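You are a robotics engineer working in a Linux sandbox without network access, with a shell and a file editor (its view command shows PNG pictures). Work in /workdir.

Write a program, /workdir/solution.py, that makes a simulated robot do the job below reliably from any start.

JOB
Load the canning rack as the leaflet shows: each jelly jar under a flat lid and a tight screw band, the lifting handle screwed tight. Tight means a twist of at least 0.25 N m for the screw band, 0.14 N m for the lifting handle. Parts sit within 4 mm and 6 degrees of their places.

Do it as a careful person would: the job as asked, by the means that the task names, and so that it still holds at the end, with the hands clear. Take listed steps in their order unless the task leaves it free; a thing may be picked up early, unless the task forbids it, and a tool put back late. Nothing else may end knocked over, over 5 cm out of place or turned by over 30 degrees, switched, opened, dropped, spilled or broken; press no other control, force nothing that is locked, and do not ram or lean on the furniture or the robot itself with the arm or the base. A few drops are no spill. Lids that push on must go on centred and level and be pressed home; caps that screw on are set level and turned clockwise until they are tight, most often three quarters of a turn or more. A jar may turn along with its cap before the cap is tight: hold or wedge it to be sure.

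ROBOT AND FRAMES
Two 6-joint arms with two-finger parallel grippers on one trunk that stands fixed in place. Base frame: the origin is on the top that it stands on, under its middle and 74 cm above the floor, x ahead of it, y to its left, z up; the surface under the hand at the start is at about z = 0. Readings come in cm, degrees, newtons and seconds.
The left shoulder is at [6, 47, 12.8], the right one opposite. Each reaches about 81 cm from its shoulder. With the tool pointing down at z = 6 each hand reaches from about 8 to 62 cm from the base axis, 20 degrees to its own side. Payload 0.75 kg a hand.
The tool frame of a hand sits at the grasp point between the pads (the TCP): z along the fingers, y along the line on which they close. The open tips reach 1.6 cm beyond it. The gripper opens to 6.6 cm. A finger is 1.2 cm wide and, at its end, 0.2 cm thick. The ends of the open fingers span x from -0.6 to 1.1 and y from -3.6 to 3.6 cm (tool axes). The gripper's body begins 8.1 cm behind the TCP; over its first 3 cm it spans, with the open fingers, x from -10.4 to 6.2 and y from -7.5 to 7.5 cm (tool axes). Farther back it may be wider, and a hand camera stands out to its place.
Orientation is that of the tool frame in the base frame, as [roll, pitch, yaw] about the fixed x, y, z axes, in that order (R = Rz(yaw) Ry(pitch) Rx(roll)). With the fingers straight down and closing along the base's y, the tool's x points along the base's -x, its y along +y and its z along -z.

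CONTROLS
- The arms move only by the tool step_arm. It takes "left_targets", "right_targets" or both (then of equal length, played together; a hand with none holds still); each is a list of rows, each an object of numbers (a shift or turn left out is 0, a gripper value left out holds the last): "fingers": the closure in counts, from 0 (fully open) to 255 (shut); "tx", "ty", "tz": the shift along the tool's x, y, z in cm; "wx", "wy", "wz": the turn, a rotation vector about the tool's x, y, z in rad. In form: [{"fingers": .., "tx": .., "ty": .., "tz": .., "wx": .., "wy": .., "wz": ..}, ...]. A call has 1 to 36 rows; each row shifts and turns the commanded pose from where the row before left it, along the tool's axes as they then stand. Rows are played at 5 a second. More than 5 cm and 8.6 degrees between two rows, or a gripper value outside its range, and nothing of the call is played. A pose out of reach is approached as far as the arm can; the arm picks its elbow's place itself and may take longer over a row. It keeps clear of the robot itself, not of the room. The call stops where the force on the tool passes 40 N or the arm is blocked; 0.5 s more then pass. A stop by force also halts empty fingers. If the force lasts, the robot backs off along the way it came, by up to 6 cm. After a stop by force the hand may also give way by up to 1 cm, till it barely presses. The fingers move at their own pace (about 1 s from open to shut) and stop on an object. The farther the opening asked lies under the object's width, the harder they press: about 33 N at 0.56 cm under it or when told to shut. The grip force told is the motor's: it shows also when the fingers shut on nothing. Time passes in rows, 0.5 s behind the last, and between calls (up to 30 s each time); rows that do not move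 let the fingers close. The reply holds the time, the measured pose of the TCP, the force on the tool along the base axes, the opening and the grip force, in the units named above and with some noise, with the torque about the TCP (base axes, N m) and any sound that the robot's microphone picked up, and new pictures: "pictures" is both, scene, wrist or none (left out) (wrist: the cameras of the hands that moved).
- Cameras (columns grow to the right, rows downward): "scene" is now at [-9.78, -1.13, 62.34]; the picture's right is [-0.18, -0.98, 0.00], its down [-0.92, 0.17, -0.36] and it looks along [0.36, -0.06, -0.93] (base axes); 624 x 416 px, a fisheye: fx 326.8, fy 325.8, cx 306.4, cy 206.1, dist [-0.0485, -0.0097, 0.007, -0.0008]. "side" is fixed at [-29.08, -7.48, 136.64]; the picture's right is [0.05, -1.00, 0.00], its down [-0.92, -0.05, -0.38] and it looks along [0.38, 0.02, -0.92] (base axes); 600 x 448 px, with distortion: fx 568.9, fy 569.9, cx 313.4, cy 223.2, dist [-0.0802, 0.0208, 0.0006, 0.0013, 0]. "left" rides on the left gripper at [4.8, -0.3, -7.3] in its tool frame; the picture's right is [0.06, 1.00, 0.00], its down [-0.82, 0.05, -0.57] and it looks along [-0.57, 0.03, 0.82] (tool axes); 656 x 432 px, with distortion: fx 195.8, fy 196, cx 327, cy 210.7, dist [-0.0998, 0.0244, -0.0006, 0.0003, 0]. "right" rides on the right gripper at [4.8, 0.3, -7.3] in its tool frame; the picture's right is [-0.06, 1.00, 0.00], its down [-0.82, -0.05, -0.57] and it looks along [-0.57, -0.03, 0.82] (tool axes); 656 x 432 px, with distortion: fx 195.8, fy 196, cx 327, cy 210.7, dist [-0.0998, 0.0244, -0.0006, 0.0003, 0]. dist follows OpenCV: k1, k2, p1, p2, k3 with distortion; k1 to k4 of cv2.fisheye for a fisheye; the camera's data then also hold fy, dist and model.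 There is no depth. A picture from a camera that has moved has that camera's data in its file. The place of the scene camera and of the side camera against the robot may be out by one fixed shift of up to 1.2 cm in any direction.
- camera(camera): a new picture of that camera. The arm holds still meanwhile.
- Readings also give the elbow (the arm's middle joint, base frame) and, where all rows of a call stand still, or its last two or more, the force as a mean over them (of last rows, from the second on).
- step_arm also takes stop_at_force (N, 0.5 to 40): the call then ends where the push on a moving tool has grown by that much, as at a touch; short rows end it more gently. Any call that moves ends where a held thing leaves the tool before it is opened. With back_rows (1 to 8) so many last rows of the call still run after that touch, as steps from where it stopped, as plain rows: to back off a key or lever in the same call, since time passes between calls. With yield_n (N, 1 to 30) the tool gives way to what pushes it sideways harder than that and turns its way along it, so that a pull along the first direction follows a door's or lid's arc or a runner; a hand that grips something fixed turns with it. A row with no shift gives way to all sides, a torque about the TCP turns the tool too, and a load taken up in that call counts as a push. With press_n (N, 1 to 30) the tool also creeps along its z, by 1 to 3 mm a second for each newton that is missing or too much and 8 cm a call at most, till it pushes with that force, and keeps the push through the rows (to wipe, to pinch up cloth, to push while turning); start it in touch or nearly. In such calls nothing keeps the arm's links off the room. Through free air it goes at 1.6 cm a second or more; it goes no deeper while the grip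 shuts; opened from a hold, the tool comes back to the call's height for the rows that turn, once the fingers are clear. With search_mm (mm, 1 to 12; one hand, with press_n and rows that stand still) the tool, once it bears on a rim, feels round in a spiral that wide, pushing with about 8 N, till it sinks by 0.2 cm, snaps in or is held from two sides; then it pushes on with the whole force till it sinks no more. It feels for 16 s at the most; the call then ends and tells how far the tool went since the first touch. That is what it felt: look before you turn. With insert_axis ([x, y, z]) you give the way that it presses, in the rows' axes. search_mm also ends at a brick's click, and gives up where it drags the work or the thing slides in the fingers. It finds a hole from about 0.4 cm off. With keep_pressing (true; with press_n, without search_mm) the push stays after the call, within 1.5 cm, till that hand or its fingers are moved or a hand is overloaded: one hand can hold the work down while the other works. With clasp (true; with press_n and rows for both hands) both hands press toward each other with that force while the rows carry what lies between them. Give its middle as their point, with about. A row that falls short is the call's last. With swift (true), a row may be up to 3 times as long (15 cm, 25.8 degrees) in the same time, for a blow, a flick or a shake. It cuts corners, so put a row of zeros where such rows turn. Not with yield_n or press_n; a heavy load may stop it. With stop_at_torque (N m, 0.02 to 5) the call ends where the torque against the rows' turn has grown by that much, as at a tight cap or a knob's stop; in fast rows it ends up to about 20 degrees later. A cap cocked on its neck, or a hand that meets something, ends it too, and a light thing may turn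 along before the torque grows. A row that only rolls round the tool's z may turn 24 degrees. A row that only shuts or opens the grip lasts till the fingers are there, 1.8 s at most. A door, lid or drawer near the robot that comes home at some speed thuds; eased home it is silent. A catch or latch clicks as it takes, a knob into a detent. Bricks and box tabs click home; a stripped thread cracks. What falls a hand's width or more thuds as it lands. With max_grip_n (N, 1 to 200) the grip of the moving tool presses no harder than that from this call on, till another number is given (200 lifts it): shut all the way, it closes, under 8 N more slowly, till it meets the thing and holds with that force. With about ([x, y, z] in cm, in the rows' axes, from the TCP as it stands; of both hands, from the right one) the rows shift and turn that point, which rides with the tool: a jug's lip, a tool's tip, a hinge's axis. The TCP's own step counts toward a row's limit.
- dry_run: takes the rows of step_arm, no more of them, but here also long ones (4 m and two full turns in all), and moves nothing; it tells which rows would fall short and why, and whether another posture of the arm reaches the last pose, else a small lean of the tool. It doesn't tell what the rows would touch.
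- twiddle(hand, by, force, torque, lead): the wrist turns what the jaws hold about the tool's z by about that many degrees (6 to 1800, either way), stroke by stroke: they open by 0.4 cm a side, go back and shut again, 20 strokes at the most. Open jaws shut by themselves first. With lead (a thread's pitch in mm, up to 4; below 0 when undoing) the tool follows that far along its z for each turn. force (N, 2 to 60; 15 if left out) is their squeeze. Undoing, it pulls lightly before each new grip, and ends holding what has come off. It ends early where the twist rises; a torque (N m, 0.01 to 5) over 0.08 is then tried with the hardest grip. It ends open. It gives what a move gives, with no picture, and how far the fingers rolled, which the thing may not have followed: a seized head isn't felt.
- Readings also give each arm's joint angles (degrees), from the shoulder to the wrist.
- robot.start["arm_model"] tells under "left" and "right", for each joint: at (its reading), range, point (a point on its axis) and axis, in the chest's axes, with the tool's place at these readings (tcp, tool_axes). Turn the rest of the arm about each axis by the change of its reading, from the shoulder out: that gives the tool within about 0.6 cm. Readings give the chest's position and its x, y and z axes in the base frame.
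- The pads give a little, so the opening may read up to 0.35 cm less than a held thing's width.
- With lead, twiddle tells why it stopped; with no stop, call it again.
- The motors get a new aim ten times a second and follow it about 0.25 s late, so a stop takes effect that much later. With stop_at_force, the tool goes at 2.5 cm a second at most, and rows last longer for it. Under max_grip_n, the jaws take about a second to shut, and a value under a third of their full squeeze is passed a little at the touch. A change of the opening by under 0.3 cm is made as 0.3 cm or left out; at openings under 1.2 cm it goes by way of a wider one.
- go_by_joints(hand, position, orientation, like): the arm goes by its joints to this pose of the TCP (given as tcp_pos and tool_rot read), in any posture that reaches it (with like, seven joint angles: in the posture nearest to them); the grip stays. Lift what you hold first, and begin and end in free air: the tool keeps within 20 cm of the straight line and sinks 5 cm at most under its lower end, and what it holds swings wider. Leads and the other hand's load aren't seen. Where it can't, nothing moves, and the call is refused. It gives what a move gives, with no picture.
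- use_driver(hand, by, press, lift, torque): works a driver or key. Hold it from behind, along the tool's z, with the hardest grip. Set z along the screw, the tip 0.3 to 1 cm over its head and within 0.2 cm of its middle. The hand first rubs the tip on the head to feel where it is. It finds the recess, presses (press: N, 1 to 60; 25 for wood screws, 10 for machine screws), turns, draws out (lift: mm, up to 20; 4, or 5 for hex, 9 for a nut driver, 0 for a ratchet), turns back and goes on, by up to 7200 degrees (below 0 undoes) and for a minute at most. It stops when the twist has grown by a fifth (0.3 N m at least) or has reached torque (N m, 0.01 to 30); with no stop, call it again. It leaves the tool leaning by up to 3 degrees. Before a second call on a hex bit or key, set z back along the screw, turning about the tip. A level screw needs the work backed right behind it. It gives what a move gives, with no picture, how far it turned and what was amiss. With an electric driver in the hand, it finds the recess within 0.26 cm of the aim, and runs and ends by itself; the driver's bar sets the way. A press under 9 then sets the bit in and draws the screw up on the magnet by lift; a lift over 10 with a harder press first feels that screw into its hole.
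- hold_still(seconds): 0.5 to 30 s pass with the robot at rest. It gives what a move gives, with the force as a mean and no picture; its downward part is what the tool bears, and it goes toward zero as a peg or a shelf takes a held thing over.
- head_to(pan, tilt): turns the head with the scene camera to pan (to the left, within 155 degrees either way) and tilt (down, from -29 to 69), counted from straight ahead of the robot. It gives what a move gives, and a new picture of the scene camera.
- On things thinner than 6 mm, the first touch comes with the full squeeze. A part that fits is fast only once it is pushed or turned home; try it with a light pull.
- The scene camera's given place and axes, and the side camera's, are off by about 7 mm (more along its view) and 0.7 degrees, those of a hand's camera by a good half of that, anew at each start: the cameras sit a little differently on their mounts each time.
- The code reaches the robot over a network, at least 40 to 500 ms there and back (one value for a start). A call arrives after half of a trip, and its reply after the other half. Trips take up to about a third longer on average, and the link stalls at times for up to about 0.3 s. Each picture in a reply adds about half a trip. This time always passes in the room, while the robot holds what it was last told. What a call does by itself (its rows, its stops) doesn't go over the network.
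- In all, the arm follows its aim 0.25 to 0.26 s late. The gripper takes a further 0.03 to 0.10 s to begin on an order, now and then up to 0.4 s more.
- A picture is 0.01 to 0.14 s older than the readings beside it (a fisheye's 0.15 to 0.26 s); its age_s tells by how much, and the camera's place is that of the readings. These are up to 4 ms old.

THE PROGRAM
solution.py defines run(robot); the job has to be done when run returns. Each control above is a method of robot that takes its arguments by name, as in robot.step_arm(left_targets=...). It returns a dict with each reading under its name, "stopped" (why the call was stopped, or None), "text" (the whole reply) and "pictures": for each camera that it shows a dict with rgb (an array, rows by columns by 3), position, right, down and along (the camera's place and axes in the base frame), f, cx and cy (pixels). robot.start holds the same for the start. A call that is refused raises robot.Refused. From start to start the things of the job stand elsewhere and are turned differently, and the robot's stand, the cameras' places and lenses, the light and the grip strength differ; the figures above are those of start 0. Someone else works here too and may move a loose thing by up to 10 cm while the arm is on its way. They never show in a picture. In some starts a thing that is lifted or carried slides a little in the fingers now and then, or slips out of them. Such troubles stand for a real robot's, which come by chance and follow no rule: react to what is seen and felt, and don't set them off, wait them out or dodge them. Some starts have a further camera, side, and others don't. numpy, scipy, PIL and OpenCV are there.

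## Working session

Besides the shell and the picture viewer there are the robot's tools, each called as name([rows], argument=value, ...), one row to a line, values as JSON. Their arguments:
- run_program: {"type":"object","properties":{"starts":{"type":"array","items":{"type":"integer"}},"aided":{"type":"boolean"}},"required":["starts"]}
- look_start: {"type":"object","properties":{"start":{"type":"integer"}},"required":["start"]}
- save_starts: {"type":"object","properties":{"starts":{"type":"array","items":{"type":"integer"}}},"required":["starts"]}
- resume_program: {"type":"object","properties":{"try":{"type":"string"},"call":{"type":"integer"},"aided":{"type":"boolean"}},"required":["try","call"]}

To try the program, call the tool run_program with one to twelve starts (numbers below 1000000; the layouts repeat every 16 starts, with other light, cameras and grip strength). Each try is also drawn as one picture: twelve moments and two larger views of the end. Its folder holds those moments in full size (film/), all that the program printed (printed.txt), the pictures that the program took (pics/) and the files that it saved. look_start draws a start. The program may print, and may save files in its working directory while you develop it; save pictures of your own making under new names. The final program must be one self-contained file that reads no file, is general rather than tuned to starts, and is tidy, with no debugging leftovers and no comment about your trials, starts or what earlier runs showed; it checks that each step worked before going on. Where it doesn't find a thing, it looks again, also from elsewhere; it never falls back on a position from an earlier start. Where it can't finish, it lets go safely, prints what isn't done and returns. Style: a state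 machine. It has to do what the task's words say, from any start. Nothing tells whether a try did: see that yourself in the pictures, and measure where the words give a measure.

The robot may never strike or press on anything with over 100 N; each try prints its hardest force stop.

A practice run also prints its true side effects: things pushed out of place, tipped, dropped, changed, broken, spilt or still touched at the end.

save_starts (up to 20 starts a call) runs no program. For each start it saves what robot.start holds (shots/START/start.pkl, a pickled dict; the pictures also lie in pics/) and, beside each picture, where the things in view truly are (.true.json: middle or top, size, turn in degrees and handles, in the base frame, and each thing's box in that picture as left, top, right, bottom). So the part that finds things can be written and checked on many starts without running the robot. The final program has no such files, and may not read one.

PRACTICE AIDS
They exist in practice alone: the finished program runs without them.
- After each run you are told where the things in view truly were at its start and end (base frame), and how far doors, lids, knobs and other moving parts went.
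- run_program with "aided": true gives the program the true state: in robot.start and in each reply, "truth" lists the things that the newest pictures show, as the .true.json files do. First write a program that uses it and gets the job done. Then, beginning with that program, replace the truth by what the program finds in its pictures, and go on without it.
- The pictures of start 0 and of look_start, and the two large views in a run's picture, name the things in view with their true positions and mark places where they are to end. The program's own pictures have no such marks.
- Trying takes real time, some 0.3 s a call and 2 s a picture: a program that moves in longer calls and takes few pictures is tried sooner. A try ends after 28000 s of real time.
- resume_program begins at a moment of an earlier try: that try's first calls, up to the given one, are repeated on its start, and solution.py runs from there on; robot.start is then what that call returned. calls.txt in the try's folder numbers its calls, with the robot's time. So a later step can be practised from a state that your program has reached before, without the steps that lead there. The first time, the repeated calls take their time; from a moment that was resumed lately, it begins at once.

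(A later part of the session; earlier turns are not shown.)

run_program(starts=[100,101,102,103,104,105,106,107], aided=true)

```text
start 100: the program ran to its end; ended at 1398 s after 897 calls; force stops 0; side effects: none; picture: runs/018_start100/film.png
truly, at the start (base frame, cm): canning rack middle [34.2, -10.3, 1.7], turned 90.0 degrees; homemade jelly jar middle [25.3, 15.4, 3.3], turned 119.0 degrees; flat lid middle [29.6, -25.5, 1.7], turned -88.0 degrees; homemade jelly jar middle [12.0, 14.6, 3.3], turned -106.0 degrees; flat lid middle [29.9, -33.5, 1.7], turned -88.0 degrees; homemade jelly jar middle [36.3, 8.2, 3.3], turned -175.0 degrees; flat lid middle [30.2, -41.4, 1.7], turned -88.0 degrees; homemade jelly jar middle [44.7, 18.9, 3.3], turned 107.0 degrees; flat lid middle [30.5, -49.4, 1.7], turned -88.0 degrees; screw band middle [21.1, -32.5, 0.7], turned -118.0 degrees; screw band middle [19.8, -42.2, 0.7], turned 122.0 degrees; screw band middle [16.0, -58.0, 0.7], turned -10.0 degrees; screw band middle [47.7, -50.7, 0.7], turned -126.0 degrees; lifting handle middle [17.9, 31.5, 1.5], turned -32.0 degrees; lid board middle [30.0, -37.5, 0.7], turned -88.0 degrees; leaflet middle [63.1, -17.2, 13.3], turned -96.0 degrees
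truly, at the end (base frame, cm): canning rack middle [34.0, -10.5, 1.7], turned 89.0 degrees; homemade jelly jar middle [29.2, -15.1, 4.0], turned 179.0 degrees; flat lid middle [38.6, -6.0, 7.3], turned -67.0 degrees; homemade jelly jar middle [38.6, -6.1, 4.0], turned -112.0 degrees; flat lid middle [29.4, -6.0, 7.3], turned -44.0 degrees; homemade jelly jar middle [38.5, -15.1, 4.0], turned -51.0 degrees; flat lid middle [29.1, -15.1, 7.3], turned 56.0 degrees; homemade jelly jar middle [29.4, -6.0, 4.0], turned 63.0 degrees; flat lid middle [38.4, -15.1, 7.3], turned 66.0 degrees; screw band middle [29.2, -15.1, 7.0], turned -83.0 degrees; screw band middle [38.6, -6.1, 7.0], turned 73.0 degrees; screw band middle [29.4, -6.0, 7.0], turned 15.0 degrees; screw band middle [38.5, -15.1, 7.0], turned -70.0 degrees; lifting handle middle [34.0, -10.5, 7.7], turned -130.0 degrees; lid board middle [30.0, -37.5, 0.7], turned -88.0 degrees; leaflet middle [63.1, -17.2, 13.3], turned -96.0 degrees
 864 roll q6 170 [ 34.09 -10.42  11.65] F [-0.6 -4.4 15.5] M [0.23 0.51 0.03] open 2.73
    865 bear [ 34.09 -10.42  11.65] -> [ 34.09 -10.42  11.65] F [4.1 4.2 7.4]
    867 roll q6 -99 [ 34.04 -10.38  11.42] F [ 1.2  0.4 -0.8] M [-0.08 -0.06  0.  ] open 4.32
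    868 grip right 2.65 32.9 moved [-0.02  0.    0.01] M [ 0.2  -0.18  0.03]
    869 bear [ 34.02 -10.38  11.43] -> [ 34.03 -10.38  11.42] F [-4.5 -7.8 11.6]
    870 roll q6 -82 [ 34.04 -10.36  11.41] F [-7.  -8.9 10.7] M [0.19 0.3  0.05] open 2.65
    871 roll q6 -64 [ 34.05 -10.34  11.4 ] F [-3.1 -6.1 13.3] M [-0.12  0.58  0.01] open 2.65
    872 roll q6 -46 [ 34.08 -10.33  11.38] F [-1.2 -3.7 11.9] M [0.12 0.48 0.02] open 2.65
    873 roll q6 -28 [ 34.1  -10.33  11.36] F [ 1.6  0.6 14.9] M [0.01 0.66 0.01] open 2.65
    874 roll q6 -10 [ 34.13 -10.34  11.34] F [-1.7 -5.2 11.9] M [0.36 0.36 0.09] open 2.65
    875 roll q6 8 [ 34.15 -10.34  11.32] F [ 2.2  1.4 16. ] M [0.05 0.53 0.01] open 2.62
    876 roll q6 26 [ 34.14 -10.35  11.3 ] F [-2.3 -4.4 13.2] M [0.32 0.29 0.01] open 2.62
    877 roll q6 44 [ 34.15 -10.38  11.28] F [ -6.3 -10.8   8.1] M [ 0.6  -0.09  0.11] open 2.62
    878 roll q6 62 [ 34.15 -10.41  11.27] F [ -6.  -11.9  10.2] M [0.52 0.06 0.04] open 2.62
    879 roll q6 80 [ 34.13 -10.43  11.26] F [ -6.6 -11.8   9.5] M [0.48 0.01 0.06] open 2.62
    880 roll q6 98 [ 34.12 -10.44  11.25] F [ 1.2 -1.7 15.7] M [-0.14  0.35  0.04] open 2.62
    881 roll q6 116 [ 34.1  -10.45  11.24] F [-0.3 -0.3 16.4] M [-0.11  0.37  0.07] open 2.62
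    882 roll q6 134 [ 34.09 -10.43  11.19] F [ 4.2  4.6 20.4] M [-0.22  0.73  0.  ] open 2.62
    883 roll q6 152 [ 34.08 -10.43  11.18] F [-0.5 -3.2 14.7] M [0.14 0.53 0.05] open 2.59
    884 roll q6 170 [ 34.06 -10.42  11.16] F [-1.6 -3.2 15.1] M [0.11 0.43 0.03] open 2.59
    885 bear [ 34.06 -10.42  11.16] -> [ 34.05 -10.41  11.16] F [7.4 7.6 9.9]
    887 roll q6 -99 [ 34.   -10.48  10.98] F [-3.1 -5.9 -3.2] M [ 0.16 -0.19  0.  ] open 4.4
    888 grip right 2.54 32.9 moved [-0.05 -0.03  0.03] M [-0.2   0.22 -0.01]
    889 bear [ 33.95 -10.51  11.01] -> [ 33.96 -10.5   11.02] F [ -8.7 -13.7  11.1]
    890 roll q6 -83 [ 33.97 -10.49  11.  ] F [ -9.2 -15.3  12.3] M [ 0.43 -0.1   0.27] open 2.54
    891 bear [ 33.97 -10.49  11.  ] -> [ 33.97 -10.48  11.  ] F [ -7.5 -12.2  15.6]
    892 roll q6 -75 [ 33.98 -10.48  11.  ] F [ -9.2 -14.4  14. ] M [0.2  0.11 0.28] open 2.54
895 t=1393 finish right handle None
The rack is loaded.
END calls 897 time 1398.3 troubles 0

start 101: the program ran to its end; ended at 238 s after 168 calls; force stops 0; side effects: none; picture: runs/018_start101/film.png
truly, at the start (base frame, cm): canning rack middle [26.2, 10.5, 1.7], turned 95.0 degrees; homemade jelly jar middle [-1.4, 22.3, 3.3], turned 111.0 degrees; flat lid middle [26.0, -7.1, 1.7], turned -90.0 degrees; homemade jelly jar middle [13.9, 29.5, 3.3], turned 13.0 degrees; flat lid middle [25.9, -15.1, 1.7], turned -90.0 degrees; homemade jelly jar middle [19.4, 46.4, 3.3], turned -68.0 degrees; flat lid middle [25.8, -23.1, 1.7], turned -90.0 degrees; homemade jelly jar middle [29.2, 30.1, 3.3], turned -105.0 degrees; flat lid middle [25.8, -31.1, 1.7], turned -90.0 degrees; screw band middle [7.6, -9.5, 0.7], turned 103.0 degrees; screw band middle [45.8, -14.7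, 0.7], turned -177.0 degrees; screw band middle [7.7, -31.8, 0.7], turned -153.0 degrees; screw band middle [17.1, -34.4, 0.7], turned -86.0 degrees; lifting handle middle [26.6, 50.7, 1.5], turned 71.0 degrees; leaflet middle [53.3, 13.2, 13.3], turned -81.0 degrees; lid board middle [25.9, -19.1, 0.7], turned -90.0 degrees
truly, at the end (base frame, cm): canning rack middle [26.2, 10.5, 1.7], turned 95.0 degrees; homemade jelly jar middle [21.2, 14.5, 4.0], turned -87.0 degrees; flat lid middle [26.0, -7.1, 1.7], turned -90.0 degrees; homemade jelly jar middle [30.4, 15.5, 4.0], turned -167.0 degrees; flat lid middle [25.9, -15.1, 1.7], turned -90.0 degrees; homemade jelly jar middle [19.4, 46.4, 3.3], turned -68.0 degrees; flat lid middle [25.8, -23.1, 1.7], turned -90.0 degrees; homemade jelly jar middle [31.3, 6.2, 4.0], turned 38.0 degrees; flat lid middle [25.8, -31.1, 1.7], turned -90.0 degrees; screw band middle [7.6, -9.5, 0.7], turned 103.0 degrees; screw band middle [45.8, -14.7, 0.7], turned -177.0 degrees; screw band middle [7.7, -31.8, 0.7], turned -153.0 degrees; screw band middle [17.1, -34.4, 0.7], turned -86.0 degrees; lifting handle middle [26.6, 50.7, 1.5], turned 71.0 degrees; lid board middle [25.9, -19.1, 0.7], turned -90.0 degrees
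 117 settle left [21.29 14.81  8.6 ] from [ 0.15 -0.01  0.04] to [-0.01 -0.04 -0.25] tilt 0.3 calls 5
    126 creep 0.17305548853938296 [21.29 14.81  5.85] miss [-0.   -0.07  0.17] F [ 2.3 -2.8 17.1]
    131 rack True [26.22 10.5 ] 5.5
    131 truth homemade jelly jar [21.2, 14.5, 4.0] yaw -87.0 tilt 0 expected [21.2  14.64  4.  ]
131 t=187 fetch left jar 2
    133 truth homemade jelly jar [19.4, 46.4, 3.3] yaw -68.0 tilt 0 expected [19.4 46.4  3.3]
    135 truth homemade jelly jar [19.4, 46.4, 3.3] yaw -68.0 tilt 0 expected [19.4 46.4  3.3]
    135 settle left [19.63 46.25  9.36] from [ 0.06 -0.1   0.  ] to [ 0.06 -0.1   0.  ] tilt 0.8 calls 0
      ! 136 None {'left hand out of reach, approached as far as the arm can': "row 1 (row 1: the arm would meet the robot's body; short by 0.6 cm and 0.0 degrees)"}
fetch: the left hand was stopped: out of reach
136 t=198 recover left jar 2
139 t=201 survey left jar 2
141 t=204 fetch left jar 2
    143 truth homemade jelly jar [19.4, 46.4, 3.3] yaw -68.0 tilt 0 expected [19.4 46.4  3.3]
      ! 144 None {'left hand out of reach, approached as far as the arm can': "row 2 (row 2: the arm would meet the robot's body; short by 0.7 cm and 0.0 degrees)"}
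fetch: the left hand was stopped: out of reach
144 t=208 recover left jar 2
147 t=211 survey left jar 2
149 t=214 fetch left jar 2
    151 truth homemade jelly jar [19.4, 46.4, 3.3] yaw -68.0 tilt 0 expected [19.4 46.4  3.3]
      ! 152 None {'left hand out of reach, approached as far as the arm can': "row 2 (row 2: the arm would meet the robot's body; short by 0.9 cm and 0.0 degrees)"}
fetch: the left hand was stopped: out of reach
152 t=218 recover left jar 2
155 t=221 survey left jar 2
157 t=224 fetch left jar 2
    159 truth homemade jelly jar [19.4, 46.4, 3.3] yaw -68.0 tilt 0 expected [19.4 46.4  3.3]
      ! 160 None {'left hand out of reach, approached as far as the arm can': "row 2 (row 2: the arm would meet the robot's body; short by 0.6 cm and 0.0 degrees)"}
fetch: the left hand was stopped: out of reach
160 t=228 recover left jar 2
163 t=231 survey left jar 2
165 t=234 fetch left jar 2
    167 truth homemade jelly jar [19.4, 46.4, 3.3] yaw -68.0 tilt 0 expected [19.4 46.4  3.3]
      ! 168 None {'left hand out of reach, approached as far as the arm can': "row 2 (row 2: the arm would meet the robot's body; short by 1.0 cm and 0.0 degrees)"}
fetch: the left hand was stopped: out of reach
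168 t=238 give_up left jar 2
Not done.
END calls 168 time 237.5 troubles 5

start 102: the program ran to its end; ended at 1177 s after 653 calls; force stops 0; side effects: none; picture: runs/018_start102/film.png
truly, at the start (base frame, cm): canning rack middle [31.4, 8.5, 1.7], turned 90.0 degrees; homemade jelly jar middle [10.3, 9.3, 3.3], turned -176.0 degrees; flat lid middle [30.9, -8.7, 1.7], turned -93.0 degrees; homemade jelly jar middle [16.6, 34.5, 3.3], turned 76.0 degrees; flat lid middle [30.5, -16.7, 1.7], turned -93.0 degrees; homemade jelly jar middle [22.4, 49.3, 3.3], turned -176.0 degrees; flat lid middle [30.1, -24.7, 1.7], turned -93.0 degrees; homemade jelly jar middle [34.7, 38.2, 3.3], turned 22.0 degrees; flat lid middle [29.7, -32.7, 1.7], turned -93.0 degrees; screw band middle [46.4, -14.5, 0.7], turned -48.0 degrees; screw band middle [7.2, -16.6, 0.7], turned -3.0 degrees; screw band middle [10.5, -1.5, 0.7], turned -163.0 degrees; screw band middle [9.3, -28.9, 0.7], turned 116.0 degrees; lifting handle middle [21.4, 25.2, 1.5], turned -33.0 degrees; lid board middle [30.3, -20.7, 0.7], turned -93.0 degrees; leaflet middle [56.7, 14.5, 13.3], turned -88.0 degrees
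truly, at the end (base frame, cm): canning rack middle [31.3, 8.6, 1.7], turned 90.0 degrees; homemade jelly jar middle [36.0, 13.1, 4.0], turned 157.0 degrees; flat lid middle [26.5, 4.0, 7.3], turned 9.0 degrees; homemade jelly jar middle [26.6, 4.0, 4.0], turned 123.0 degrees; flat lid middle [35.8, 4.1, 7.3], turned 55.0 degrees; homemade jelly jar middle [26.9, 13.3, 4.0], turned 131.0 degrees; flat lid middle [26.9, 13.2, 7.3], turned -31.0 degrees; homemade jelly jar middle [35.8, 4.1, 4.0], turned 147.0 degrees; flat lid middle [36.1, 13.0, 7.3], turned -79.0 degrees; screw band middle [35.8, 4.1, 7.0], turned 103.0 degrees; screw band middle [26.6, 4.0, 7.0], turned -10.0 degrees; screw band middle [36.0, 13.1, 7.0], turned 105.0 degrees; screw band middle [26.9, 13.3, 7.0], turned 54.0 degrees; lifting handle middle [21.4, 25.2, 1.5], turned -33.0 degrees; leaflet middle [56.7, 14.5, 13.3], turned -88.0 degrees; lid board middle [30.3, -20.7, 0.7], turned -93.0 degrees
0.22 -0.05 -0.12]
    613 two hands [ 0.26 -0.12  0.19] [0.15, 0.19, -0.21] F [13.61 18.62  1.7 ]
    614 two hands [-0.11  0.28  0.75] [0.07, 0.19, -0.29] F [13.87 17.22  1.24]
    615 two hands [-0.17  0.25  0.87] [0.13, 0.03, -0.39] F [14.21 19.03  0.92]
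625 t=1045 tighten_band left band 1
    627 rack True [31.38  8.55] -0.5
    627 truth screw band [26.9, 13.3, 7.0] yaw 54.0 tilt 0 expected [26.95 13.25  6.97]
      ! 629 None {'right hand out of reach, approached as far as the arm can': "row 25 (row 25: the arm would meet the robot's body; short by 0.4 cm and 0.0 degrees)"}
tighten_band: the right hand was stopped: out of reach
629 t=1065 recover left band 1
629 t=1065 survey left band 1
631 t=1072 tighten_band left band 1
    633 rack True [31.39  8.56] -0.4
    633 truth screw band [26.9, 13.3, 7.0] yaw 54.0 tilt 0 expected [26.91 13.31  6.97]
      ! 635 None {'right hand out of reach, approached as far as the arm can': "row 26 (row 26: the arm would meet the robot's body; short by 0.9 cm and 1.0 degrees)"}
tighten_band: the right hand was stopped: out of reach
635 t=1093 recover left band 1
635 t=1093 survey left band 1
637 t=1100 tighten_band left band 1
    639 rack True [31.39  8.53] -0.4
    639 truth screw band [26.9, 13.3, 7.0] yaw 54.0 tilt 0 expected [26.89 13.27  6.97]
      ! 641 None {'right hand out of reach, approached as far as the arm can': "row 25 (row 25: the arm would meet the robot's body; short by 0.9 cm and 1.0 degrees)"}
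tighten_band: the right hand was stopped: out of reach
641 t=1121 recover left band 1
641 t=1121 survey left band 1
643 t=1128 tighten_band left band 1
    645 rack True [31.39  8.56] -0.4
    645 truth screw band [26.9, 13.3, 7.0] yaw 54.0 tilt 0 expected [26.91 13.33  6.97]
      ! 647 None {'right hand out of reach, approached as far as the arm can': "row 25 (row 25: the arm would meet the robot's body; short by 0.5 cm and 1.0 degrees)"}
tighten_band: the right hand was stopped: out of reach
647 t=1149 recover left band 1
647 t=1149 survey left band 1
649 t=1156 tighten_band left band 1
    651 rack True [31.38  8.55] -0.5
    651 truth screw band [26.9, 13.3, 7.0] yaw 54.0 tilt 0 expected [26.89 13.29  6.97]
      ! 653 None {'right hand out of reach, approached as far as the arm can': "row 25 (row 25: the arm would meet the robot's body; short by 0.8 cm and 1.0 degrees)"}
tighten_band: the right hand was stopped: out of reach
653 t=1176 give_up left band 1
Not done.
END calls 653 time 1176.5 troubles 5

start 103: the program ran to its end; ended at 1322 s after 799 calls; force stops 0; side effects: none; picture: runs/018_start103/film.png
truly, at the start (base frame, cm): canning rack middle [28.8, 0.0, 1.7], turned -90.0 degrees; homemade jelly jar middle [23.5, 18.5, 3.3], turned 86.0 degrees; flat lid middle [30.6, -19.2, 1.7], turned -89.0 degrees; homemade jelly jar middle [29.0, 42.3, 3.3], turned -153.0 degrees; flat lid middle [30.8, -27.2, 1.7], turned -89.0 degrees; homemade jelly jar middle [39.4, 18.2, 3.3], turned -94.0 degrees; flat lid middle [30.9, -35.2, 1.7], turned -89.0 degrees; homemade jelly jar middle [51.4, 23.7, 3.3], turned -120.0 degrees; flat lid middle [31.0, -43.2, 1.7], turned -89.0 degrees; screw band middle [21.3, -17.6, 0.7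], turned -85.0 degrees; screw band middle [19.2, -25.8, 0.7], turned 82.0 degrees; screw band middle [6.0, -28.0, 0.7], turned 103.0 degrees; screw band middle [4.6, -11.8, 0.7], turned 123.0 degrees; lifting handle middle [30.5, 26.0, 1.5], turned 164.0 degrees; lid board middle [30.8, -31.2, 0.7], turned -89.0 degrees; leaflet middle [58.8, -10.9, 13.3], turned -80.0 degrees
truly, at the end (base frame, cm): canning rack middle [28.6, -0.7, 1.7], turned -89.0 degrees; homemade jelly jar middle [33.2, 3.8, 4.0], turned -110.0 degrees; flat lid middle [23.9, 3.7, 7.3], turned 128.0 degrees; homemade jelly jar middle [24.2, -5.3, 4.0], turned -23.0 degrees; flat lid middle [24.2, -5.4, 7.3], turned 122.0 degrees; homemade jelly jar middle [23.9, 3.7, 4.0], turned 30.0 degrees; flat lid middle [33.3, -5.1, 7.3], turned 52.0 degrees; homemade jelly jar middle [33.3, -5.1, 4.0], turned -106.0 degrees; flat lid middle [33.2, 3.9, 7.3], turned 111.0 degrees; screw band middle [33.3, -5.1, 7.0], turned -67.0 degrees; screw band middle [23.9, 3.7, 7.0], turned -166.0 degrees; screw band middle [33.2, 3.8, 7.0], turned 97.0 degrees; screw band middle [24.2, -5.3, 7.0], turned -32.0 degrees; lifting handle middle [46.5, 56.8, 1.5], turned 153.0 degrees; lid board middle [30.8, -31.2, 0.7], turned -89.0 degrees
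 None
732 t=1220 stand_handle left band None
    734 truth lifting handle [30.6, 25.7, 1.5] yaw -106.0 tilt 90 expected [30.6 25.7  1.5]
    736 truth lifting handle [30.6, 25.7, 1.5] yaw -106.0 tilt 90 expected [30.6 25.7  1.5]
    739 settle left [29.78 22.83  5.74] from [0.3  1.23 0.46] to [ 0.06  0.1  -0.03] tilt 0.7 calls 3
    746 creep 0.04699930402602282 [30.14 24.09  2.16] miss [-0.04 -0.01  0.04] F [ 0.4 -4.   4.3]
    747 grip left 0.0 25.2 moved [-0.03  0.09 -0.12] M [0.1  0.03 0.02]
stand_handle: the fingers did not get the handle
747 t=1239 recover left band None
750 t=1244 survey left band None
753 t=1250 stand_handle left band None
    755 truth lifting handle [30.9, 26.8, 1.5] yaw 72.0 tilt 90 expected [30.9 26.8  1.5]
    757 truth lifting handle [30.9, 26.8, 1.5] yaw 72.0 tilt 90 expected [30.9 26.8  1.5]
    758 settle left [31.81 29.61  5.66] from [-0.5  -1.24  0.49] to [ 0.01 -0.03 -0.1 ] tilt 0.2 calls 1
    765 creep 0.051257929741369876 [31.42 28.4   2.16] miss [0.12 0.03 0.03] F [4.4 1.1 7.7]
    766 grip left 0.0 25.9 moved [-0.21 -0.1  -0.16] M [ 0.    0.14 -0.02]
stand_handle: the fingers did not get the handle
766 t=1267 recover left band None
769 t=1271 survey left band None
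772 t=1277 stand_handle left band None
    775 truth lifting handle [32.4, 47.7, 29.9] yaw 174.0 tilt 89 expected [32.4 47.7 29.9]
    778 truth lifting handle [32.6, 47.8, 34.4] yaw 174.0 tilt 88 expected [32.6 47.8 34.4]
    779 settle left [31.09 48.   34.65] from [-0.63 -0.06 -0.22] to [ 0.06  0.01 -0.02] tilt 0.5 calls 1
    780 creep 0.03523598690970383 [30.94 48.04 35.06] miss [-0.05 -0.18 -0.05] F [ 0.9 -1.3 -9. ]
      ! 781 None {'heard': 'thud'}
    781 grip left 0.0 25.6 moved [-0.06  0.07  0.22] M [0.08 0.16 0.07]
stand_handle: the fingers did not get the handle
781 t=1293 recover left band None
784 t=1297 survey left band None
786 t=1304 stand_handle left band None
    788 truth lifting handle [46.2, 57.2, 1.5] yaw 149.0 tilt 90 expected [46.2 57.2  1.5]
    790 truth lifting handle [46.2, 57.2, 1.5] yaw 149.0 tilt 90 expected [46.2 57.2  1.5]
    792 settle left [43.68 58.71  5.63] from [ 1.01 -0.72  0.45] to [ 0.03 -0.04 -0.23] tilt 0.4 calls 2
    798 creep 0.11621141229691613 [44.76 58.06  2.16] miss [0.06 0.13 0.12] F [-1.7  1.3  6. ]
    799 grip left 0.0 24.7 moved [ 0.06 -0.09 -0.16] M [-0.06  0.19 -0.12]
stand_handle: the fingers did not get the handle
799 t=1322 give_up left band None
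Not done.
END calls 799 time 1322.2 troubles 5

start 104: the program ran to its end; ended at 1503 s after 898 calls; force stops 0; side effects: none; picture: runs/018_start104/film.png
truly, at the start (base frame, cm): canning rack middle [28.8, 10.0, 1.7], turned -90.0 degrees; homemade jelly jar middle [40.0, 37.1, 3.3], turned 69.0 degrees; flat lid middle [28.3, -6.1, 1.7], turned -83.0 degrees; homemade jelly jar middle [29.9, 39.0, 3.3], turned 82.0 degrees; flat lid middle [29.4, -14.0, 1.7], turned -83.0 degrees; homemade jelly jar middle [30.2, 28.2, 3.3], turned -153.0 degrees; flat lid middle [30.4, -21.9, 1.7], turned -83.0 degrees; homemade jelly jar middle [20.0, 52.3, 3.3], turned -74.0 degrees; flat lid middle [31.4, -29.9, 1.7], turned -83.0 degrees; screw band middle [13.6, 20.5, 0.7], turned -161.0 degrees; screw band middle [42.5, -29.9, 0.7], turned 91.0 degrees; screw band middle [33.6, -39.8, 0.7], turned 156.0 degrees; screw band middle [14.0, -21.7, 0.7], turned -56.0 degrees; lifting handle middle [36.8, 50.3, 1.5], turned -109.0 degrees; lid board middle [29.9, -18.0, 0.7], turned -83.0 degrees; leaflet middle [56.5, 8.8, 13.3], turned -91.0 degrees
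truly, at the end (base frame, cm): canning rack middle [28.9, 10.3, 1.7], turned -90.0 degrees; homemade jelly jar middle [33.4, 14.9, 4.0], turned 62.0 degrees; flat lid middle [24.3, 5.8, 7.3], turned -57.0 degrees; homemade jelly jar middle [24.2, 14.9, 4.0], turned -176.0 degrees; flat lid middle [33.6, 5.9, 7.3], turned -26.0 degrees; homemade jelly jar middle [24.3, 5.9, 4.0], turned -149.0 degrees; flat lid middle [24.2, 15.0, 7.3], turned 92.0 degrees; homemade jelly jar middle [33.5, 5.9, 4.0], turned -114.0 degrees; flat lid middle [33.3, 15.0, 7.3], turned 18.0 degrees; screw band middle [33.5, 5.9, 7.0], turned 137.0 degrees; screw band middle [24.2, 14.9, 7.0], turned 156.0 degrees; screw band middle [33.4, 14.9, 7.0], turned 125.0 degrees; screw band middle [24.3, 5.9, 7.0], turned -135.0 degrees; lifting handle middle [28.9, 10.3, 7.7], turned -118.0 degrees; lid board middle [29.9, -18.0, 0.7], turned -83.0 degrees
 11.98] F [-3.5  3.2 14.4] M [ 0.04 -0.1   0.06] open 2.86
    865 roll q6 134 [28.92 10.25 11.97] F [-1.4  2.3 15.2] M [ 0.19 -0.05  0.05] open 2.86
    866 roll q6 152 [28.93 10.26 11.96] F [-1.   1.2 14.7] M [0.24 0.04 0.04] open 2.86
    867 roll q6 169 [28.93 10.27 11.95] F [-0.3  0.  13.8] M [ 0.08 -0.03  0.06] open 2.86
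    868 bear [28.93 10.27 11.95] -> [28.93 10.27 11.95] F [ 4.3 -8.3  5. ]
    870 roll q6 -100 [28.92 10.28 11.86] F [ 3.8 -7.7  4.3] M [ 0.27  0.11 -0.02] open 4.36
    871 grip left 2.8 32.7 moved [ 0.02 -0.   -0.05] M [ 0.02 -0.09 -0.05]
    872 bear [28.94 10.28 11.81] -> [28.94 10.26 11.76] F [-5.8  8.8 11.5]
    873 roll q6 -82 [28.94 10.25 11.75] F [-6.1  9.1 10.7] M [-0.46 -0.22  0.02] open 2.8
    874 roll q6 -65 [28.94 10.26 11.74] F [-4.5  7.3 11.4] M [-0.48 -0.14  0.09] open 2.8
    875 roll q6 -46 [28.95 10.26 11.73] F [-2.7  4.9 12.1] M [-0.2  -0.19  0.06] open 2.8
    876 roll q6 -29 [28.95 10.26 11.72] F [-2.2  5.  11. ] M [-0.15 -0.19  0.07] open 2.8
    877 roll q6 -10 [28.96 10.26 11.71] F [-4.1  4.9 11.3] M [-0.02 -0.38  0.07] open 2.8
    878 roll q6 8 [28.98 10.26 11.7 ] F [-3.   3.8 11.7] M [-0.01 -0.25  0.08] open 2.78
    879 roll q6 26 [28.98 10.26 11.69] F [-5.4  5.  10.7] M [-0.13 -0.56  0.02] open 2.78
    880 roll q6 43 [28.98 10.26 11.68] F [-5.1  6.2  9.9] M [-0.23 -0.53  0.04] open 2.78
    881 roll q6 62 [28.98 10.25 11.67] F [-3.9  5.2  9.8] M [-0.24 -0.54  0.02] open 2.78
    882 roll q6 80 [28.97 10.25 11.66] F [-4.7  5.6 10.5] M [-0.34 -0.53  0.04] open 2.78
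    883 roll q6 98 [28.97 10.25 11.65] F [-4.6  6.   9.5] M [-0.38 -0.46  0.04] open 2.78
    884 roll q6 116 [28.97 10.25 11.65] F [-4.3  5.6 10. ] M [-0.28 -0.36  0.04] open 2.78
    885 roll q6 134 [28.96 10.24 11.65] F [ 0.2 -1.3 15.1] M [ 0.28 -0.11  0.  ] open 2.78
    886 roll q6 152 [28.96 10.24 11.63] F [-3.5  3.8 11.7] M [ 0.05 -0.25 -0.01] open 2.78
    887 roll q6 169 [28.97 10.24 11.63] F [-3.3  4.6 12.3] M [ 0.18 -0.32  0.13] open 2.78
    888 bear [28.97 10.24 11.63] -> [28.96 10.23 11.62] F [ 2.4 -5.3  2.9]
    890 roll q6 -100 [28.84 10.35 11.47] F [ 1.  -1.7 -0.1] M [ 0.21  0.06 -0.04] open 4.38
    891 grip left 2.72 33.5 moved [ 0.02 -0.02  0.01] M [-0.2  -0.24 -0.1 ]
    892 bear [28.86 10.33 11.48] -> [28.87 10.33 11.47] F [-7.4 11.3 10.1]
    893 roll q6 -83 [28.88 10.33 11.46] F [-6.8  8.7 11.5] M [-0.26 -0.3   0.28] open 2.72
896 t=1498 finish left handle None
The rack is loaded.
END calls 898 time 1502.5 troubles 0

start 105: the program ran to its end; ended at 1428 s after 938 calls; force stops 0; side effects: none; picture: runs/018_start105/film.png
truly, at the start (base frame, cm): canning rack middle [27.4, 10.6, 1.7], turned -87.0 degrees; homemade jelly jar middle [35.8, 29.4, 3.3], turned -27.0 degrees; flat lid middle [35.8, -8.4, 1.7], turned -69.0 degrees; homemade jelly jar middle [23.9, 42.8, 3.3], turned 51.0 degrees; flat lid middle [38.6, -15.9, 1.7], turned -69.0 degrees; homemade jelly jar middle [19.9, 56.4, 3.3], turned 96.0 degrees; flat lid middle [41.5, -23.4, 1.7], turned -69.0 degrees; homemade jelly jar middle [19.0, 31.8, 3.3], turned 58.0 degrees; flat lid middle [44.3, -30.8, 1.7], turned -69.0 degrees; screw band middle [14.3, -7.3, 0.7], turned 55.0 degrees; screw band middle [22.9, -32.3, 0.7], turned -48.0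 degrees; screw band middle [24.8, -18.3, 0.7], turned -78.0 degrees; screw band middle [11.8, -22.1, 0.7], turned 41.0 degrees; lifting handle middle [43.5, 41.6, 1.5], turned -130.0 degrees; lid board middle [40.0, -19.6, 0.7], turned -69.0 degrees; leaflet middle [62.6, 9.3, 13.3], turned -81.0 degrees
truly, at the end (base frame, cm): canning rack middle [27.5, 10.8, 1.7], turned -88.0 degrees; homemade jelly jar middle [31.9, 15.6, 4.0], turned 68.0 degrees; flat lid middle [23.1, 6.2, 7.3], turned 158.0 degrees; homemade jelly jar middle [22.8, 15.2, 4.0], turned 18.0 degrees; flat lid middle [32.4, 6.5, 7.3], turned -158.0 degrees; homemade jelly jar middle [23.2, 6.1, 4.0], turned 167.0 degrees; flat lid middle [22.9, 15.2, 7.3], turned -147.0 degrees; homemade jelly jar middle [32.4, 6.5, 4.0], turned 127.0 degrees; flat lid middle [31.9, 15.7, 7.3], turned -99.0 degrees; screw band middle [31.9, 15.6, 7.0], turned 106.0 degrees; screw band middle [22.8, 15.2, 7.0], turned -74.0 degrees; screw band middle [23.2, 6.1, 7.0], turned 48.0 degrees; screw band middle [32.4, 6.5, 7.0], turned -15.0 degrees; lifting handle middle [27.5, 10.8, 7.7], turned -100.0 degrees; lid board middle [40.1, -19.6, 0.7], turned -69.0 degrees
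5] open 2.73
    904 bear [27.56 10.82 11.59] -> [27.56 10.83 11.59] F [  5.4 -10.5  10.3]
    906 roll q6 -100 [27.44 10.87 11.39] F [-3.   4.6 -2.3] M [-0.2  -0.2  -0.05] open 4.33
    907 grip left 2.66 32.4 moved [ 0.04 -0.02  0.01] M [-0.14 -0.17 -0.1 ]
    908 bear [27.48 10.85 11.4 ] -> [27.47 10.83 11.38] F [-8.4 13.5  9.6]
    909 roll q6 -83 [27.49 10.83 11.36] F [-4.7  6.3 15. ] M [0.12 0.   0.06] open 2.66
    910 roll q6 -65 [27.49 10.85 11.36] F [-4.7  5.4 14.7] M [0.57 0.04 0.05] open 2.66
    911 roll q6 -47 [27.5  10.85 11.34] F [-7.   9.3 11.9] M [ 0.16 -0.44  0.06] open 2.66
    912 roll q6 -29 [27.52 10.85 11.32] F [-5.4  7.5 13.5] M [ 0.39 -0.44  0.01] open 2.66
    913 roll q6 -11 [27.53 10.84 11.3 ] F [-7.3 10.9 10.5] M [-0.04 -0.55  0.06] open 2.64
    914 roll q6 7 [27.53 10.84 11.27] F [-1.9  0.9 14.6] M [ 0.53 -0.2  -0.05] open 2.64
    915 roll q6 24 [27.54 10.86 11.25] F [-0.1  0.8 15.3] M [0.18 0.02 0.06] open 2.62
    916 roll q6 43 [27.54 10.87 11.24] F [-5.2  4.4 10.1] M [ 0.09 -0.38  0.05] open 2.62
    917 roll q6 61 [27.53 10.86 11.22] F [ 0.9 -2.3 16.9] M [0.4  0.14 0.02] open 2.62
    918 roll q6 79 [27.54 10.87 11.21] F [-1.8  1.  13. ] M [ 0.32 -0.19  0.  ] open 2.62
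    919 roll q6 96 [27.54 10.87 11.21] F [ 1.6 -3.1 18.2] M [0.66 0.24 0.01] open 2.62
    920 roll q6 115 [27.54 10.84 11.17] F [ 1.4 -3.2 16.9] M [0.66 0.28 0.03] open 2.62
    921 roll q6 133 [27.54 10.84 11.16] F [-1.9  2.3 12.4] M [ 0.57 -0.2   0.02] open 2.62
    922 roll q6 151 [27.54 10.83 11.13] F [-3.3  3.1 13.4] M [ 0.57 -0.27  0.02] open 2.61
    923 roll q6 169 [27.55 10.83 11.12] F [-5.1  4.5  9.1] M [ 0.04 -0.58  0.06] open 2.61
    924 bear [27.55 10.83 11.12] -> [27.56 10.83 11.12] F [ 2.1 -2.9  5.2]
    926 roll q6 -100 [27.53 10.86 11.07] F [ 0.2 -2.3  1.4] M [ 0.22  0.2  -0.04] open 4.3
    927 grip left 2.59 31.5 moved [0.   0.02 0.  ] M [ 0.22 -0.04 -0.06]
    928 bear [27.53 10.88 11.08] -> [27.52 10.88 11.07] F [-3.   2.4 17.2]
    929 roll q6 -84 [27.53 10.88 11.06] F [-3.1  3.2 16.2] M [ 0.39 -0.07  0.18] open 2.58
    930 bear [27.53 10.88 11.06] -> [27.53 10.87 11.06] F [-5.9 10.1 15.7]
    931 roll q6 -76 [27.55 10.86 11.05] F [-4.   5.8 18. ] M [0.38 0.05 0.27] open 2.58
    932 bear [27.55 10.86 11.05] -> [27.55 10.85 11.05] F [-4.8  7.8 17.5]
    933 roll q6 -69 [27.54 10.82 10.97] F [-6.6 10.9 15.3] M [-0.24 -0.18  0.49] open 2.58
936 t=1424 finish left handle None
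The rack is loaded.
END calls 938 time 1428.3 troubles 1

start 106: the program ran to its end; ended at 2236 s after 1149 calls; force stops 0; side effects: none; picture: runs/018_start106/film.png
truly, at the start (base frame, cm): canning rack middle [31.9, 11.1, 1.7], turned -91.0 degrees; homemade jelly jar middle [12.6, 1.5, 3.3], turned 72.0 degrees; flat lid middle [31.1, -6.7, 1.7], turned -73.0 degrees; homemade jelly jar middle [28.0, 31.0, 3.3], turned -89.0 degrees; flat lid middle [33.4, -14.4, 1.7], turned -73.0 degrees; homemade jelly jar middle [27.9, 46.2, 3.3], turned 48.0 degrees; flat lid middle [35.8, -22.0, 1.7], turned -73.0 degrees; homemade jelly jar middle [24.0, 59.3, 3.3], turned -161.0 degrees; flat lid middle [38.1, -29.7, 1.7], turned -73.0 degrees; screw band middle [4.7, -23.6, 0.7], turned 51.0 degrees; screw band middle [20.8, -9.0, 0.7], turned 155.0 degrees; screw band middle [14.0, -22.9, 0.7], turned -99.0 degrees; screw band middle [22.3, -31.0, 0.7], turned -177.0 degrees; lifting handle middle [13.9, 9.7, 1.5], turned -177.0 degrees; lid board middle [34.6, -18.2, 0.7], turned -73.0 degrees; leaflet middle [63.4, 10.6, 13.3], turned -70.0 degrees
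truly, at the end (base frame, cm): canning rack middle [31.9, 11.4, 1.7], turned -92.0 degrees; homemade jelly jar middle [36.8, 15.8, 4.0], turned 93.0 degrees; flat lid middle [36.5, 6.8, 7.3], turned 12.0 degrees; homemade jelly jar middle [27.5, 16.3, 4.0], turned 2.0 degrees; flat lid middle [27.2, 7.1, 7.3], turned 77.0 degrees; homemade jelly jar middle [27.2, 7.1, 4.0], turned 151.0 degrees; flat lid middle [27.5, 16.3, 7.3], turned 99.0 degrees; homemade jelly jar middle [36.4, 6.7, 4.0], turned 150.0 degrees; flat lid middle [36.7, 15.8, 7.3], turned -28.0 degrees; screw band middle [36.8, 15.8, 7.0], turned -76.0 degrees; screw band middle [36.4, 6.7, 7.0], turned -169.0 degrees; screw band middle [27.2, 7.1, 7.0], turned -41.0 degrees; screw band middle [27.5, 16.3, 7.0], turned -106.0 degrees; lifting handle middle [31.9, 11.4, 7.7], turned -91.0 degrees; lid board middle [34.6, -18.2, 0.7], turned -73.0 degrees
en 2.58
    1107 roll q6 -28 [31.99 11.39 11.04] F [-7.5 10.4  8.7] M [-0.21 -0.23  0.1 ] open 2.55
    1108 roll q6 -10 [31.98 11.37 11.01] F [-5.6  7.7 11. ] M [-0.07 -0.08  0.04] open 2.55
    1109 roll q6 8 [31.96 11.35 10.99] F [-3.7  3.3 12.2] M [-0.04 -0.19  0.  ] open 2.55
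    1110 roll q6 26 [31.94 11.34 10.96] F [-1.2  1.  13.6] M [0.24 0.01 0.04] open 2.55
    1111 roll q6 44 [31.91 11.34 10.93] F [-3.6  2.8 13.6] M [0.23 0.28 0.05] open 2.55
    1112 roll q6 62 [31.9  11.34 10.91] F [-2.8  3.7 13.5] M [-0.01 -0.15  0.04] open 2.55
    1113 roll q6 80 [31.89 11.36 10.91] F [-4.4  3.9 11.8] M [-0.2  -0.33  0.05] open 2.55
    1114 roll q6 97 [31.88 11.37 10.9 ] F [ 2.3 -3.  19.3] M [0.24 0.17 0.07] open 2.55
    1115 roll q6 116 [31.87 11.4  10.89] F [-6.6  8.  10.1] M [-0.09 -0.3   0.04] open 2.55
    1116 roll q6 133 [31.89 11.41 10.85] F [ 0.4  0.5 18.1] M [0.45 0.26 0.07] open 2.55
    1117 roll q6 152 [31.91 11.43 10.82] F [-4.2  6.1  9.6] M [-0.04 -0.33  0.05] open 2.55
    1118 roll q6 170 [31.91 11.43 10.83] F [-3.2  3.2 12.1] M [ 0.34 -0.01  0.05] open 2.52
    1119 bear [31.91 11.43 10.83] -> [31.91 11.43 10.85] F [ 0.  -0.6  4.2]
    1121 roll q6 -100 [31.93 11.5  10.62] F [ 3.5 -4.2  3.3] M [ 0.29  0.17 -0.03] open 4.34
    1122 grip left 2.46 28.0 moved [ 0.01 -0.03 -0.01] M [0.1  0.02 0.  ]
screw_handle: the fingers did not get the handle
1122 t=2184 recover left handle 4
1125 t=2189 survey left handle 4
1128 t=2196 screw_handle left handle 4
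    1130 rack True [31.97 11.38] -2.2
    1130 truth lifting handle [31.9, 11.4, 7.7] yaw -66.0 tilt 0 expected [31.97 11.38  8.15]
    1132 settle left [31.86 11.49 15.75] from [-0.22 -0.09  0.  ] to [-0.1  -0.06 -0.14] tilt 0.3 calls 1
    1137 creep -0.1719244465018619 [31.86 11.49 12.62] miss [ 0.06  0.11 -0.17] F [ 3.4 -3.5  5.4]
    1138 grip left 2.86 26.8 moved [-0.09 -0.02 -0.08] M [ 0.26  0.29 -0.02]
    1139 bear [31.83 11.58 12.37] -> [31.82 11.58 12.35] F [-5.8  9.9  9.9]
    1140 roll q6 -146 [31.93 11.58 12.3 ] F [-2.6  3.6 13.4] M [0.38 0.16 0.18] open 2.88
    1141 bear [31.93 11.58 12.3 ] -> [31.94 11.57 12.29] F [-6.1  9.6 13.7]
    1142 roll q6 -138 [31.96 11.56 12.2 ] F [-9.1 12.  12.4] M [-0.21 -0.1   0.27] open 2.88
    1143 bear [31.96 11.56 12.2 ] -> [31.97 11.55 12.19] F [-8.5 11.8 14.3]
    1144 roll q6 -131 [31.99 11.54 12.16] F [-4.1  7.4 15.7] M [0.29 0.21 0.3 ] open 2.88
1147 t=2228 finish left handle None
The rack is loaded.
END calls 1149 time 2235.6 troubles 2

start 107: the program ran to its end; ended at 1639 s after 913 calls; force stops 0; side effects: none; picture: runs/018_start107/film.png
truly, at the start (base frame, cm): canning rack middle [28.4, -5.4, 1.7], turned -90.0 degrees; homemade jelly jar middle [38.4, 15.0, 3.3], turned -8.0 degrees; flat lid middle [30.8, -21.4, 1.7], turned -86.0 degrees; homemade jelly jar middle [9.1, 18.7, 3.3], turned 39.0 degrees; flat lid middle [31.3, -29.4, 1.7], turned -86.0 degrees; homemade jelly jar middle [22.1, 38.9, 3.3], turned 11.0 degrees; flat lid middle [31.9, -37.4, 1.7], turned -86.0 degrees; homemade jelly jar middle [26.8, 23.1, 3.3], turned 25.0 degrees; flat lid middle [32.4, -45.4, 1.7], turned -86.0 degrees; screw band middle [16.4, -22.8, 0.7], turned 154.0 degrees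; screw band middle [22.9, -38.6, 0.7], turned 102.0 degrees; screw band middle [13.7, -34.6, 0.7], turned 5.0 degrees; screw band middle [41.6, -30.0, 0.7], turned 107.0 degrees; lifting handle middle [15.2, -2.8, 1.5], turned -78.0 degrees; lid board middle [31.6, -33.4, 0.7], turned -86.0 degrees; leaflet middle [60.9, 3.1, 13.3], turned -107.0 degrees
truly, at the end (base frame, cm): canning rack middle [28.6, -5.5, 1.7], turned -92.0 degrees; homemade jelly jar middle [33.3, -1.2, 4.0], turned -131.0 degrees; flat lid middle [33.3, -1.2, 7.3], turned -176.0 degrees; homemade jelly jar middle [33.1, -10.2, 4.0], turned 98.0 degrees; flat lid middle [24.2, -0.7, 7.3], turned -45.0 degrees; homemade jelly jar middle [23.8, -10.0, 4.0], turned 32.0 degrees; flat lid middle [23.8, -10.0, 7.3], turned 44.0 degrees; homemade jelly jar middle [24.1, -0.7, 4.0], turned -23.0 degrees; flat lid middle [33.1, -10.2, 7.3], turned 60.0 degrees; screw band middle [23.8, -10.0, 7.0], turned 149.0 degrees; screw band middle [33.3, -1.2, 7.0], turned -66.0 degrees; screw band middle [24.1, -0.7, 7.0], turned -78.0 degrees; screw band middle [33.1, -10.2, 7.0], turned 137.0 degrees; lifting handle middle [15.2, -2.8, 1.5], turned -78.0 degrees; lid board middle [31.6, -33.4, 0.7], turned -86.0 degrees
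5 0.01 0.5 ] [0.0, 0.0, -0.22] F [  7.48 -20.74  -0.2 ]
    853 two hands [0.39 0.02 0.29] [-0.07, -0.09, -0.18] F [  7.99 -20.9   -0.01]
    854 two hands [ 0.53 -0.06  0.37] [-0.12, -0.07, -0.17] F [  8.32 -20.19   0.46]
    857 settle left [ 32.56 -10.15   8.37] from [0.07 0.09 0.  ] to [0.07 0.09 0.  ] tilt 0.2 calls 0
    857 creep 0.11271483675983003 [ 32.57 -10.15   8.36] miss [0.06 0.09 0.02] F [-5.6 19.8 -1. ]
    858 grip left 5.56 25.0 moved [0.04 0.01 0.01] M [-0.34  0.02 -0.2 ]
    859 two hands [ 0.36 -0.04  0.55] [-0.03, -0.02, -0.29] F [  7.11 -20.57   0.47]
    860 two hands [0.37 0.03 0.49] [0.04, 0.01, -0.34] F [  6.6  -19.69   0.13]
    861 two hands [0.34 0.   0.32] [-0.06, -0.08, -0.13] F [  8.16 -20.46  -0.08]
    862 two hands [ 0.46 -0.07  0.37] [-0.13, -0.02, -0.21] F [  7.82 -20.29   0.04]
    865 settle left [ 32.6  -10.17   8.31] from [ 0.02 -0.05  0.03] to [ 0.02 -0.05  0.03] tilt 0.2 calls 0
    865 creep 0.08035586828268357 [ 32.57 -10.15   8.36] miss [ 0.04 -0.07 -0.02] F [-4.8 18.9 -1. ]
    866 grip left 5.56 25.1 moved [ 0.17  0.08 -0.03] M [0.43 0.13 0.28]
tighten_band: the band does not get tight
876 t=1556 recover right band 3
876 t=1556 survey right band 3
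877 t=1557 tighten_band right band 3
    879 rack True [28.52 -5.58] -1.9
    879 truth screw band [33.1, -10.3, 7.0] yaw 138.0 tilt 0 expected [ 32.87 -10.37   6.97]
    884 settle right [ 32.47 -13.86   6.03] from [ 0.17 -0.05 -0.04] to [-0.    0.06 -0.13] tilt 0.9 calls 1
    889 creep 0.08123960550160085 [ 32.94 -11.19   4.88] miss [-0.1  -0.08 -0.03] F [-6.2 -6.   6.2]
    890 grip right 5.52 24.6 moved [0.04 0.12 0.06] M [-0.34  0.01 -0.02]
    894 settle left [33.33 -8.31 10.63] from [-0.16 -0.05  0.05] to [ 0.09 -0.05 -0.05] tilt 0.7 calls 1
    899 creep 0.007876564536559766 [33.15 -9.89  8.36] miss [-0.21  0.03  0.  ] F [-9.3 15.8 -0.2]
    900 grip left 5.54 25.0 moved [ 0.09 -0.05 -0.05] M [ 0.38  0.09 -0.12]
    901 two hands [-0.11 -0.21  0.58] [-0.32, -0.02, -0.42] F [-12.21  17.23   0.53]
911 t=1636 stand_handle right band None
stand_handle: the handle cannot be gripped
911 t=1636 recover right band None
911 t=1636 survey right band None
912 t=1638 stand_handle right band None
stand_handle: the handle cannot be gripped
912 t=1638 recover right band None
912 t=1638 survey right band None
913 t=1639 stand_handle right band None
stand_handle: the handle cannot be gripped
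913 t=1639 give_up right band None
Not done.
END calls 913 time 1638.9 troubles 5
```

```bash
cd /workdir
for d in runs/018_*; do echo $d $(ls -t --time-style=full-iso -l $d/state_*.pkl | head -1 | awk '{print $7}') $(ls -tr --time-style=full-iso -l $d/state_*.pkl | head -1 | awk '{print $7}'); grep -v "^  *[0-9]\|t=" $d/printed.txt | cut -c1-220 | sort | uniq -c | head -14; done
```

```text
runs/018_start100 02:05:55.312502156 01:33:47.670110702
      1 END calls 897 time 1398.3 troubles 0
      1 The rack is loaded.
runs/018_start101 01:37:15.184022100 01:33:34.339828977
      1       ! 136 None {'left hand out of reach, approached as far as the arm can': "row 1 (row 1: the arm would meet the robot's body; short by 0.6 cm and 0.0 degrees)"}
      1       ! 144 None {'left hand out of reach, approached as far as the arm can': "row 2 (row 2: the arm would meet the robot's body; short by 0.7 cm and 0.0 degrees)"}
      1       ! 152 None {'left hand out of reach, approached as far as the arm can': "row 2 (row 2: the arm would meet the robot's body; short by 0.9 cm and 0.0 degrees)"}
      1       ! 160 None {'left hand out of reach, approached as far as the arm can': "row 2 (row 2: the arm would meet the robot's body; short by 0.6 cm and 0.0 degrees)"}
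      1       ! 168 None {'left hand out of reach, approached as far as the arm can': "row 2 (row 2: the arm would meet the robot's body; short by 1.0 cm and 0.0 degrees)"}
      1 END calls 168 time 237.5 troubles 5
      1 Not done.
      5 fetch: the left hand was stopped: out of reach
runs/018_start102 01:55:01.816061084 01:33:33.514827896
      1       ! 629 None {'right hand out of reach, approached as far as the arm can': "row 25 (row 25: the arm would meet the robot's body; short by 0.4 cm and 0.0 degrees)"}
      1       ! 635 None {'right hand out of reach, approached as far as the arm can': "row 26 (row 26: the arm would meet the robot's body; short by 0.9 cm and 1.0 degrees)"}
      1       ! 641 None {'right hand out of reach, approached as far as the arm can': "row 25 (row 25: the arm would meet the robot's body; short by 0.9 cm and 1.0 degrees)"}
      1       ! 647 None {'right hand out of reach, approached as far as the arm can': "row 25 (row 25: the arm would meet the robot's body; short by 0.5 cm and 1.0 degrees)"}
      1       ! 653 None {'right hand out of reach, approached as far as the arm can': "row 25 (row 25: the arm would meet the robot's body; short by 0.8 cm and 1.0 degrees)"}
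      1 END calls 653 time 1176.5 troubles 5
      1 Not done.
      5 tighten_band: the right hand was stopped: out of reach
runs/018_start103 02:02:39.602438961 01:33:34.158125787
      1       ! 726 stopped in row 1 (left hand): the held thing left the tool; the commanded pose is now the measured one {'stopped in row 1 (left hand)': 'the held thing left the tool; the commanded pose is now the measured on
      1       ! 781 None {'heard': 'thud'}
      1 END calls 799 time 1322.2 troubles 5
      1 Not done.
      4 stand_handle: the fingers did not get the handle
      1 stand_handle: the left hand was stopped: stopped in row 1 (left hand): the held thing left the tool; the commanded pose is now the measured one
runs/018_start104 02:07:37.166926385 01:33:49.743586279
      1 END calls 898 time 1502.5 troubles 0
      1 The rack is loaded.
runs/018_start105 02:05:36.707211625 01:33:49.211797290
      1 END calls 938 time 1428.3 troubles 1
      1 The rack is loaded.
      1 fetch: the fingers did not get the lid
runs/018_start106 02:29:07.499032255 01:33:48.922174737
      1 END calls 1149 time 2235.6 troubles 2
      1 The rack is loaded.
      1 screw_handle: the fingers did not get the handle
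      1 tighten_band: the band does not get tight
runs/018_start107 02:18:31.343476203 01:33:34.057738923
      1 END calls 913 time 1638.9 troubles 5
      1 Not done.
      3 stand_handle: the handle cannot be gripped
      2 tighten_band: the band does not get tight
```

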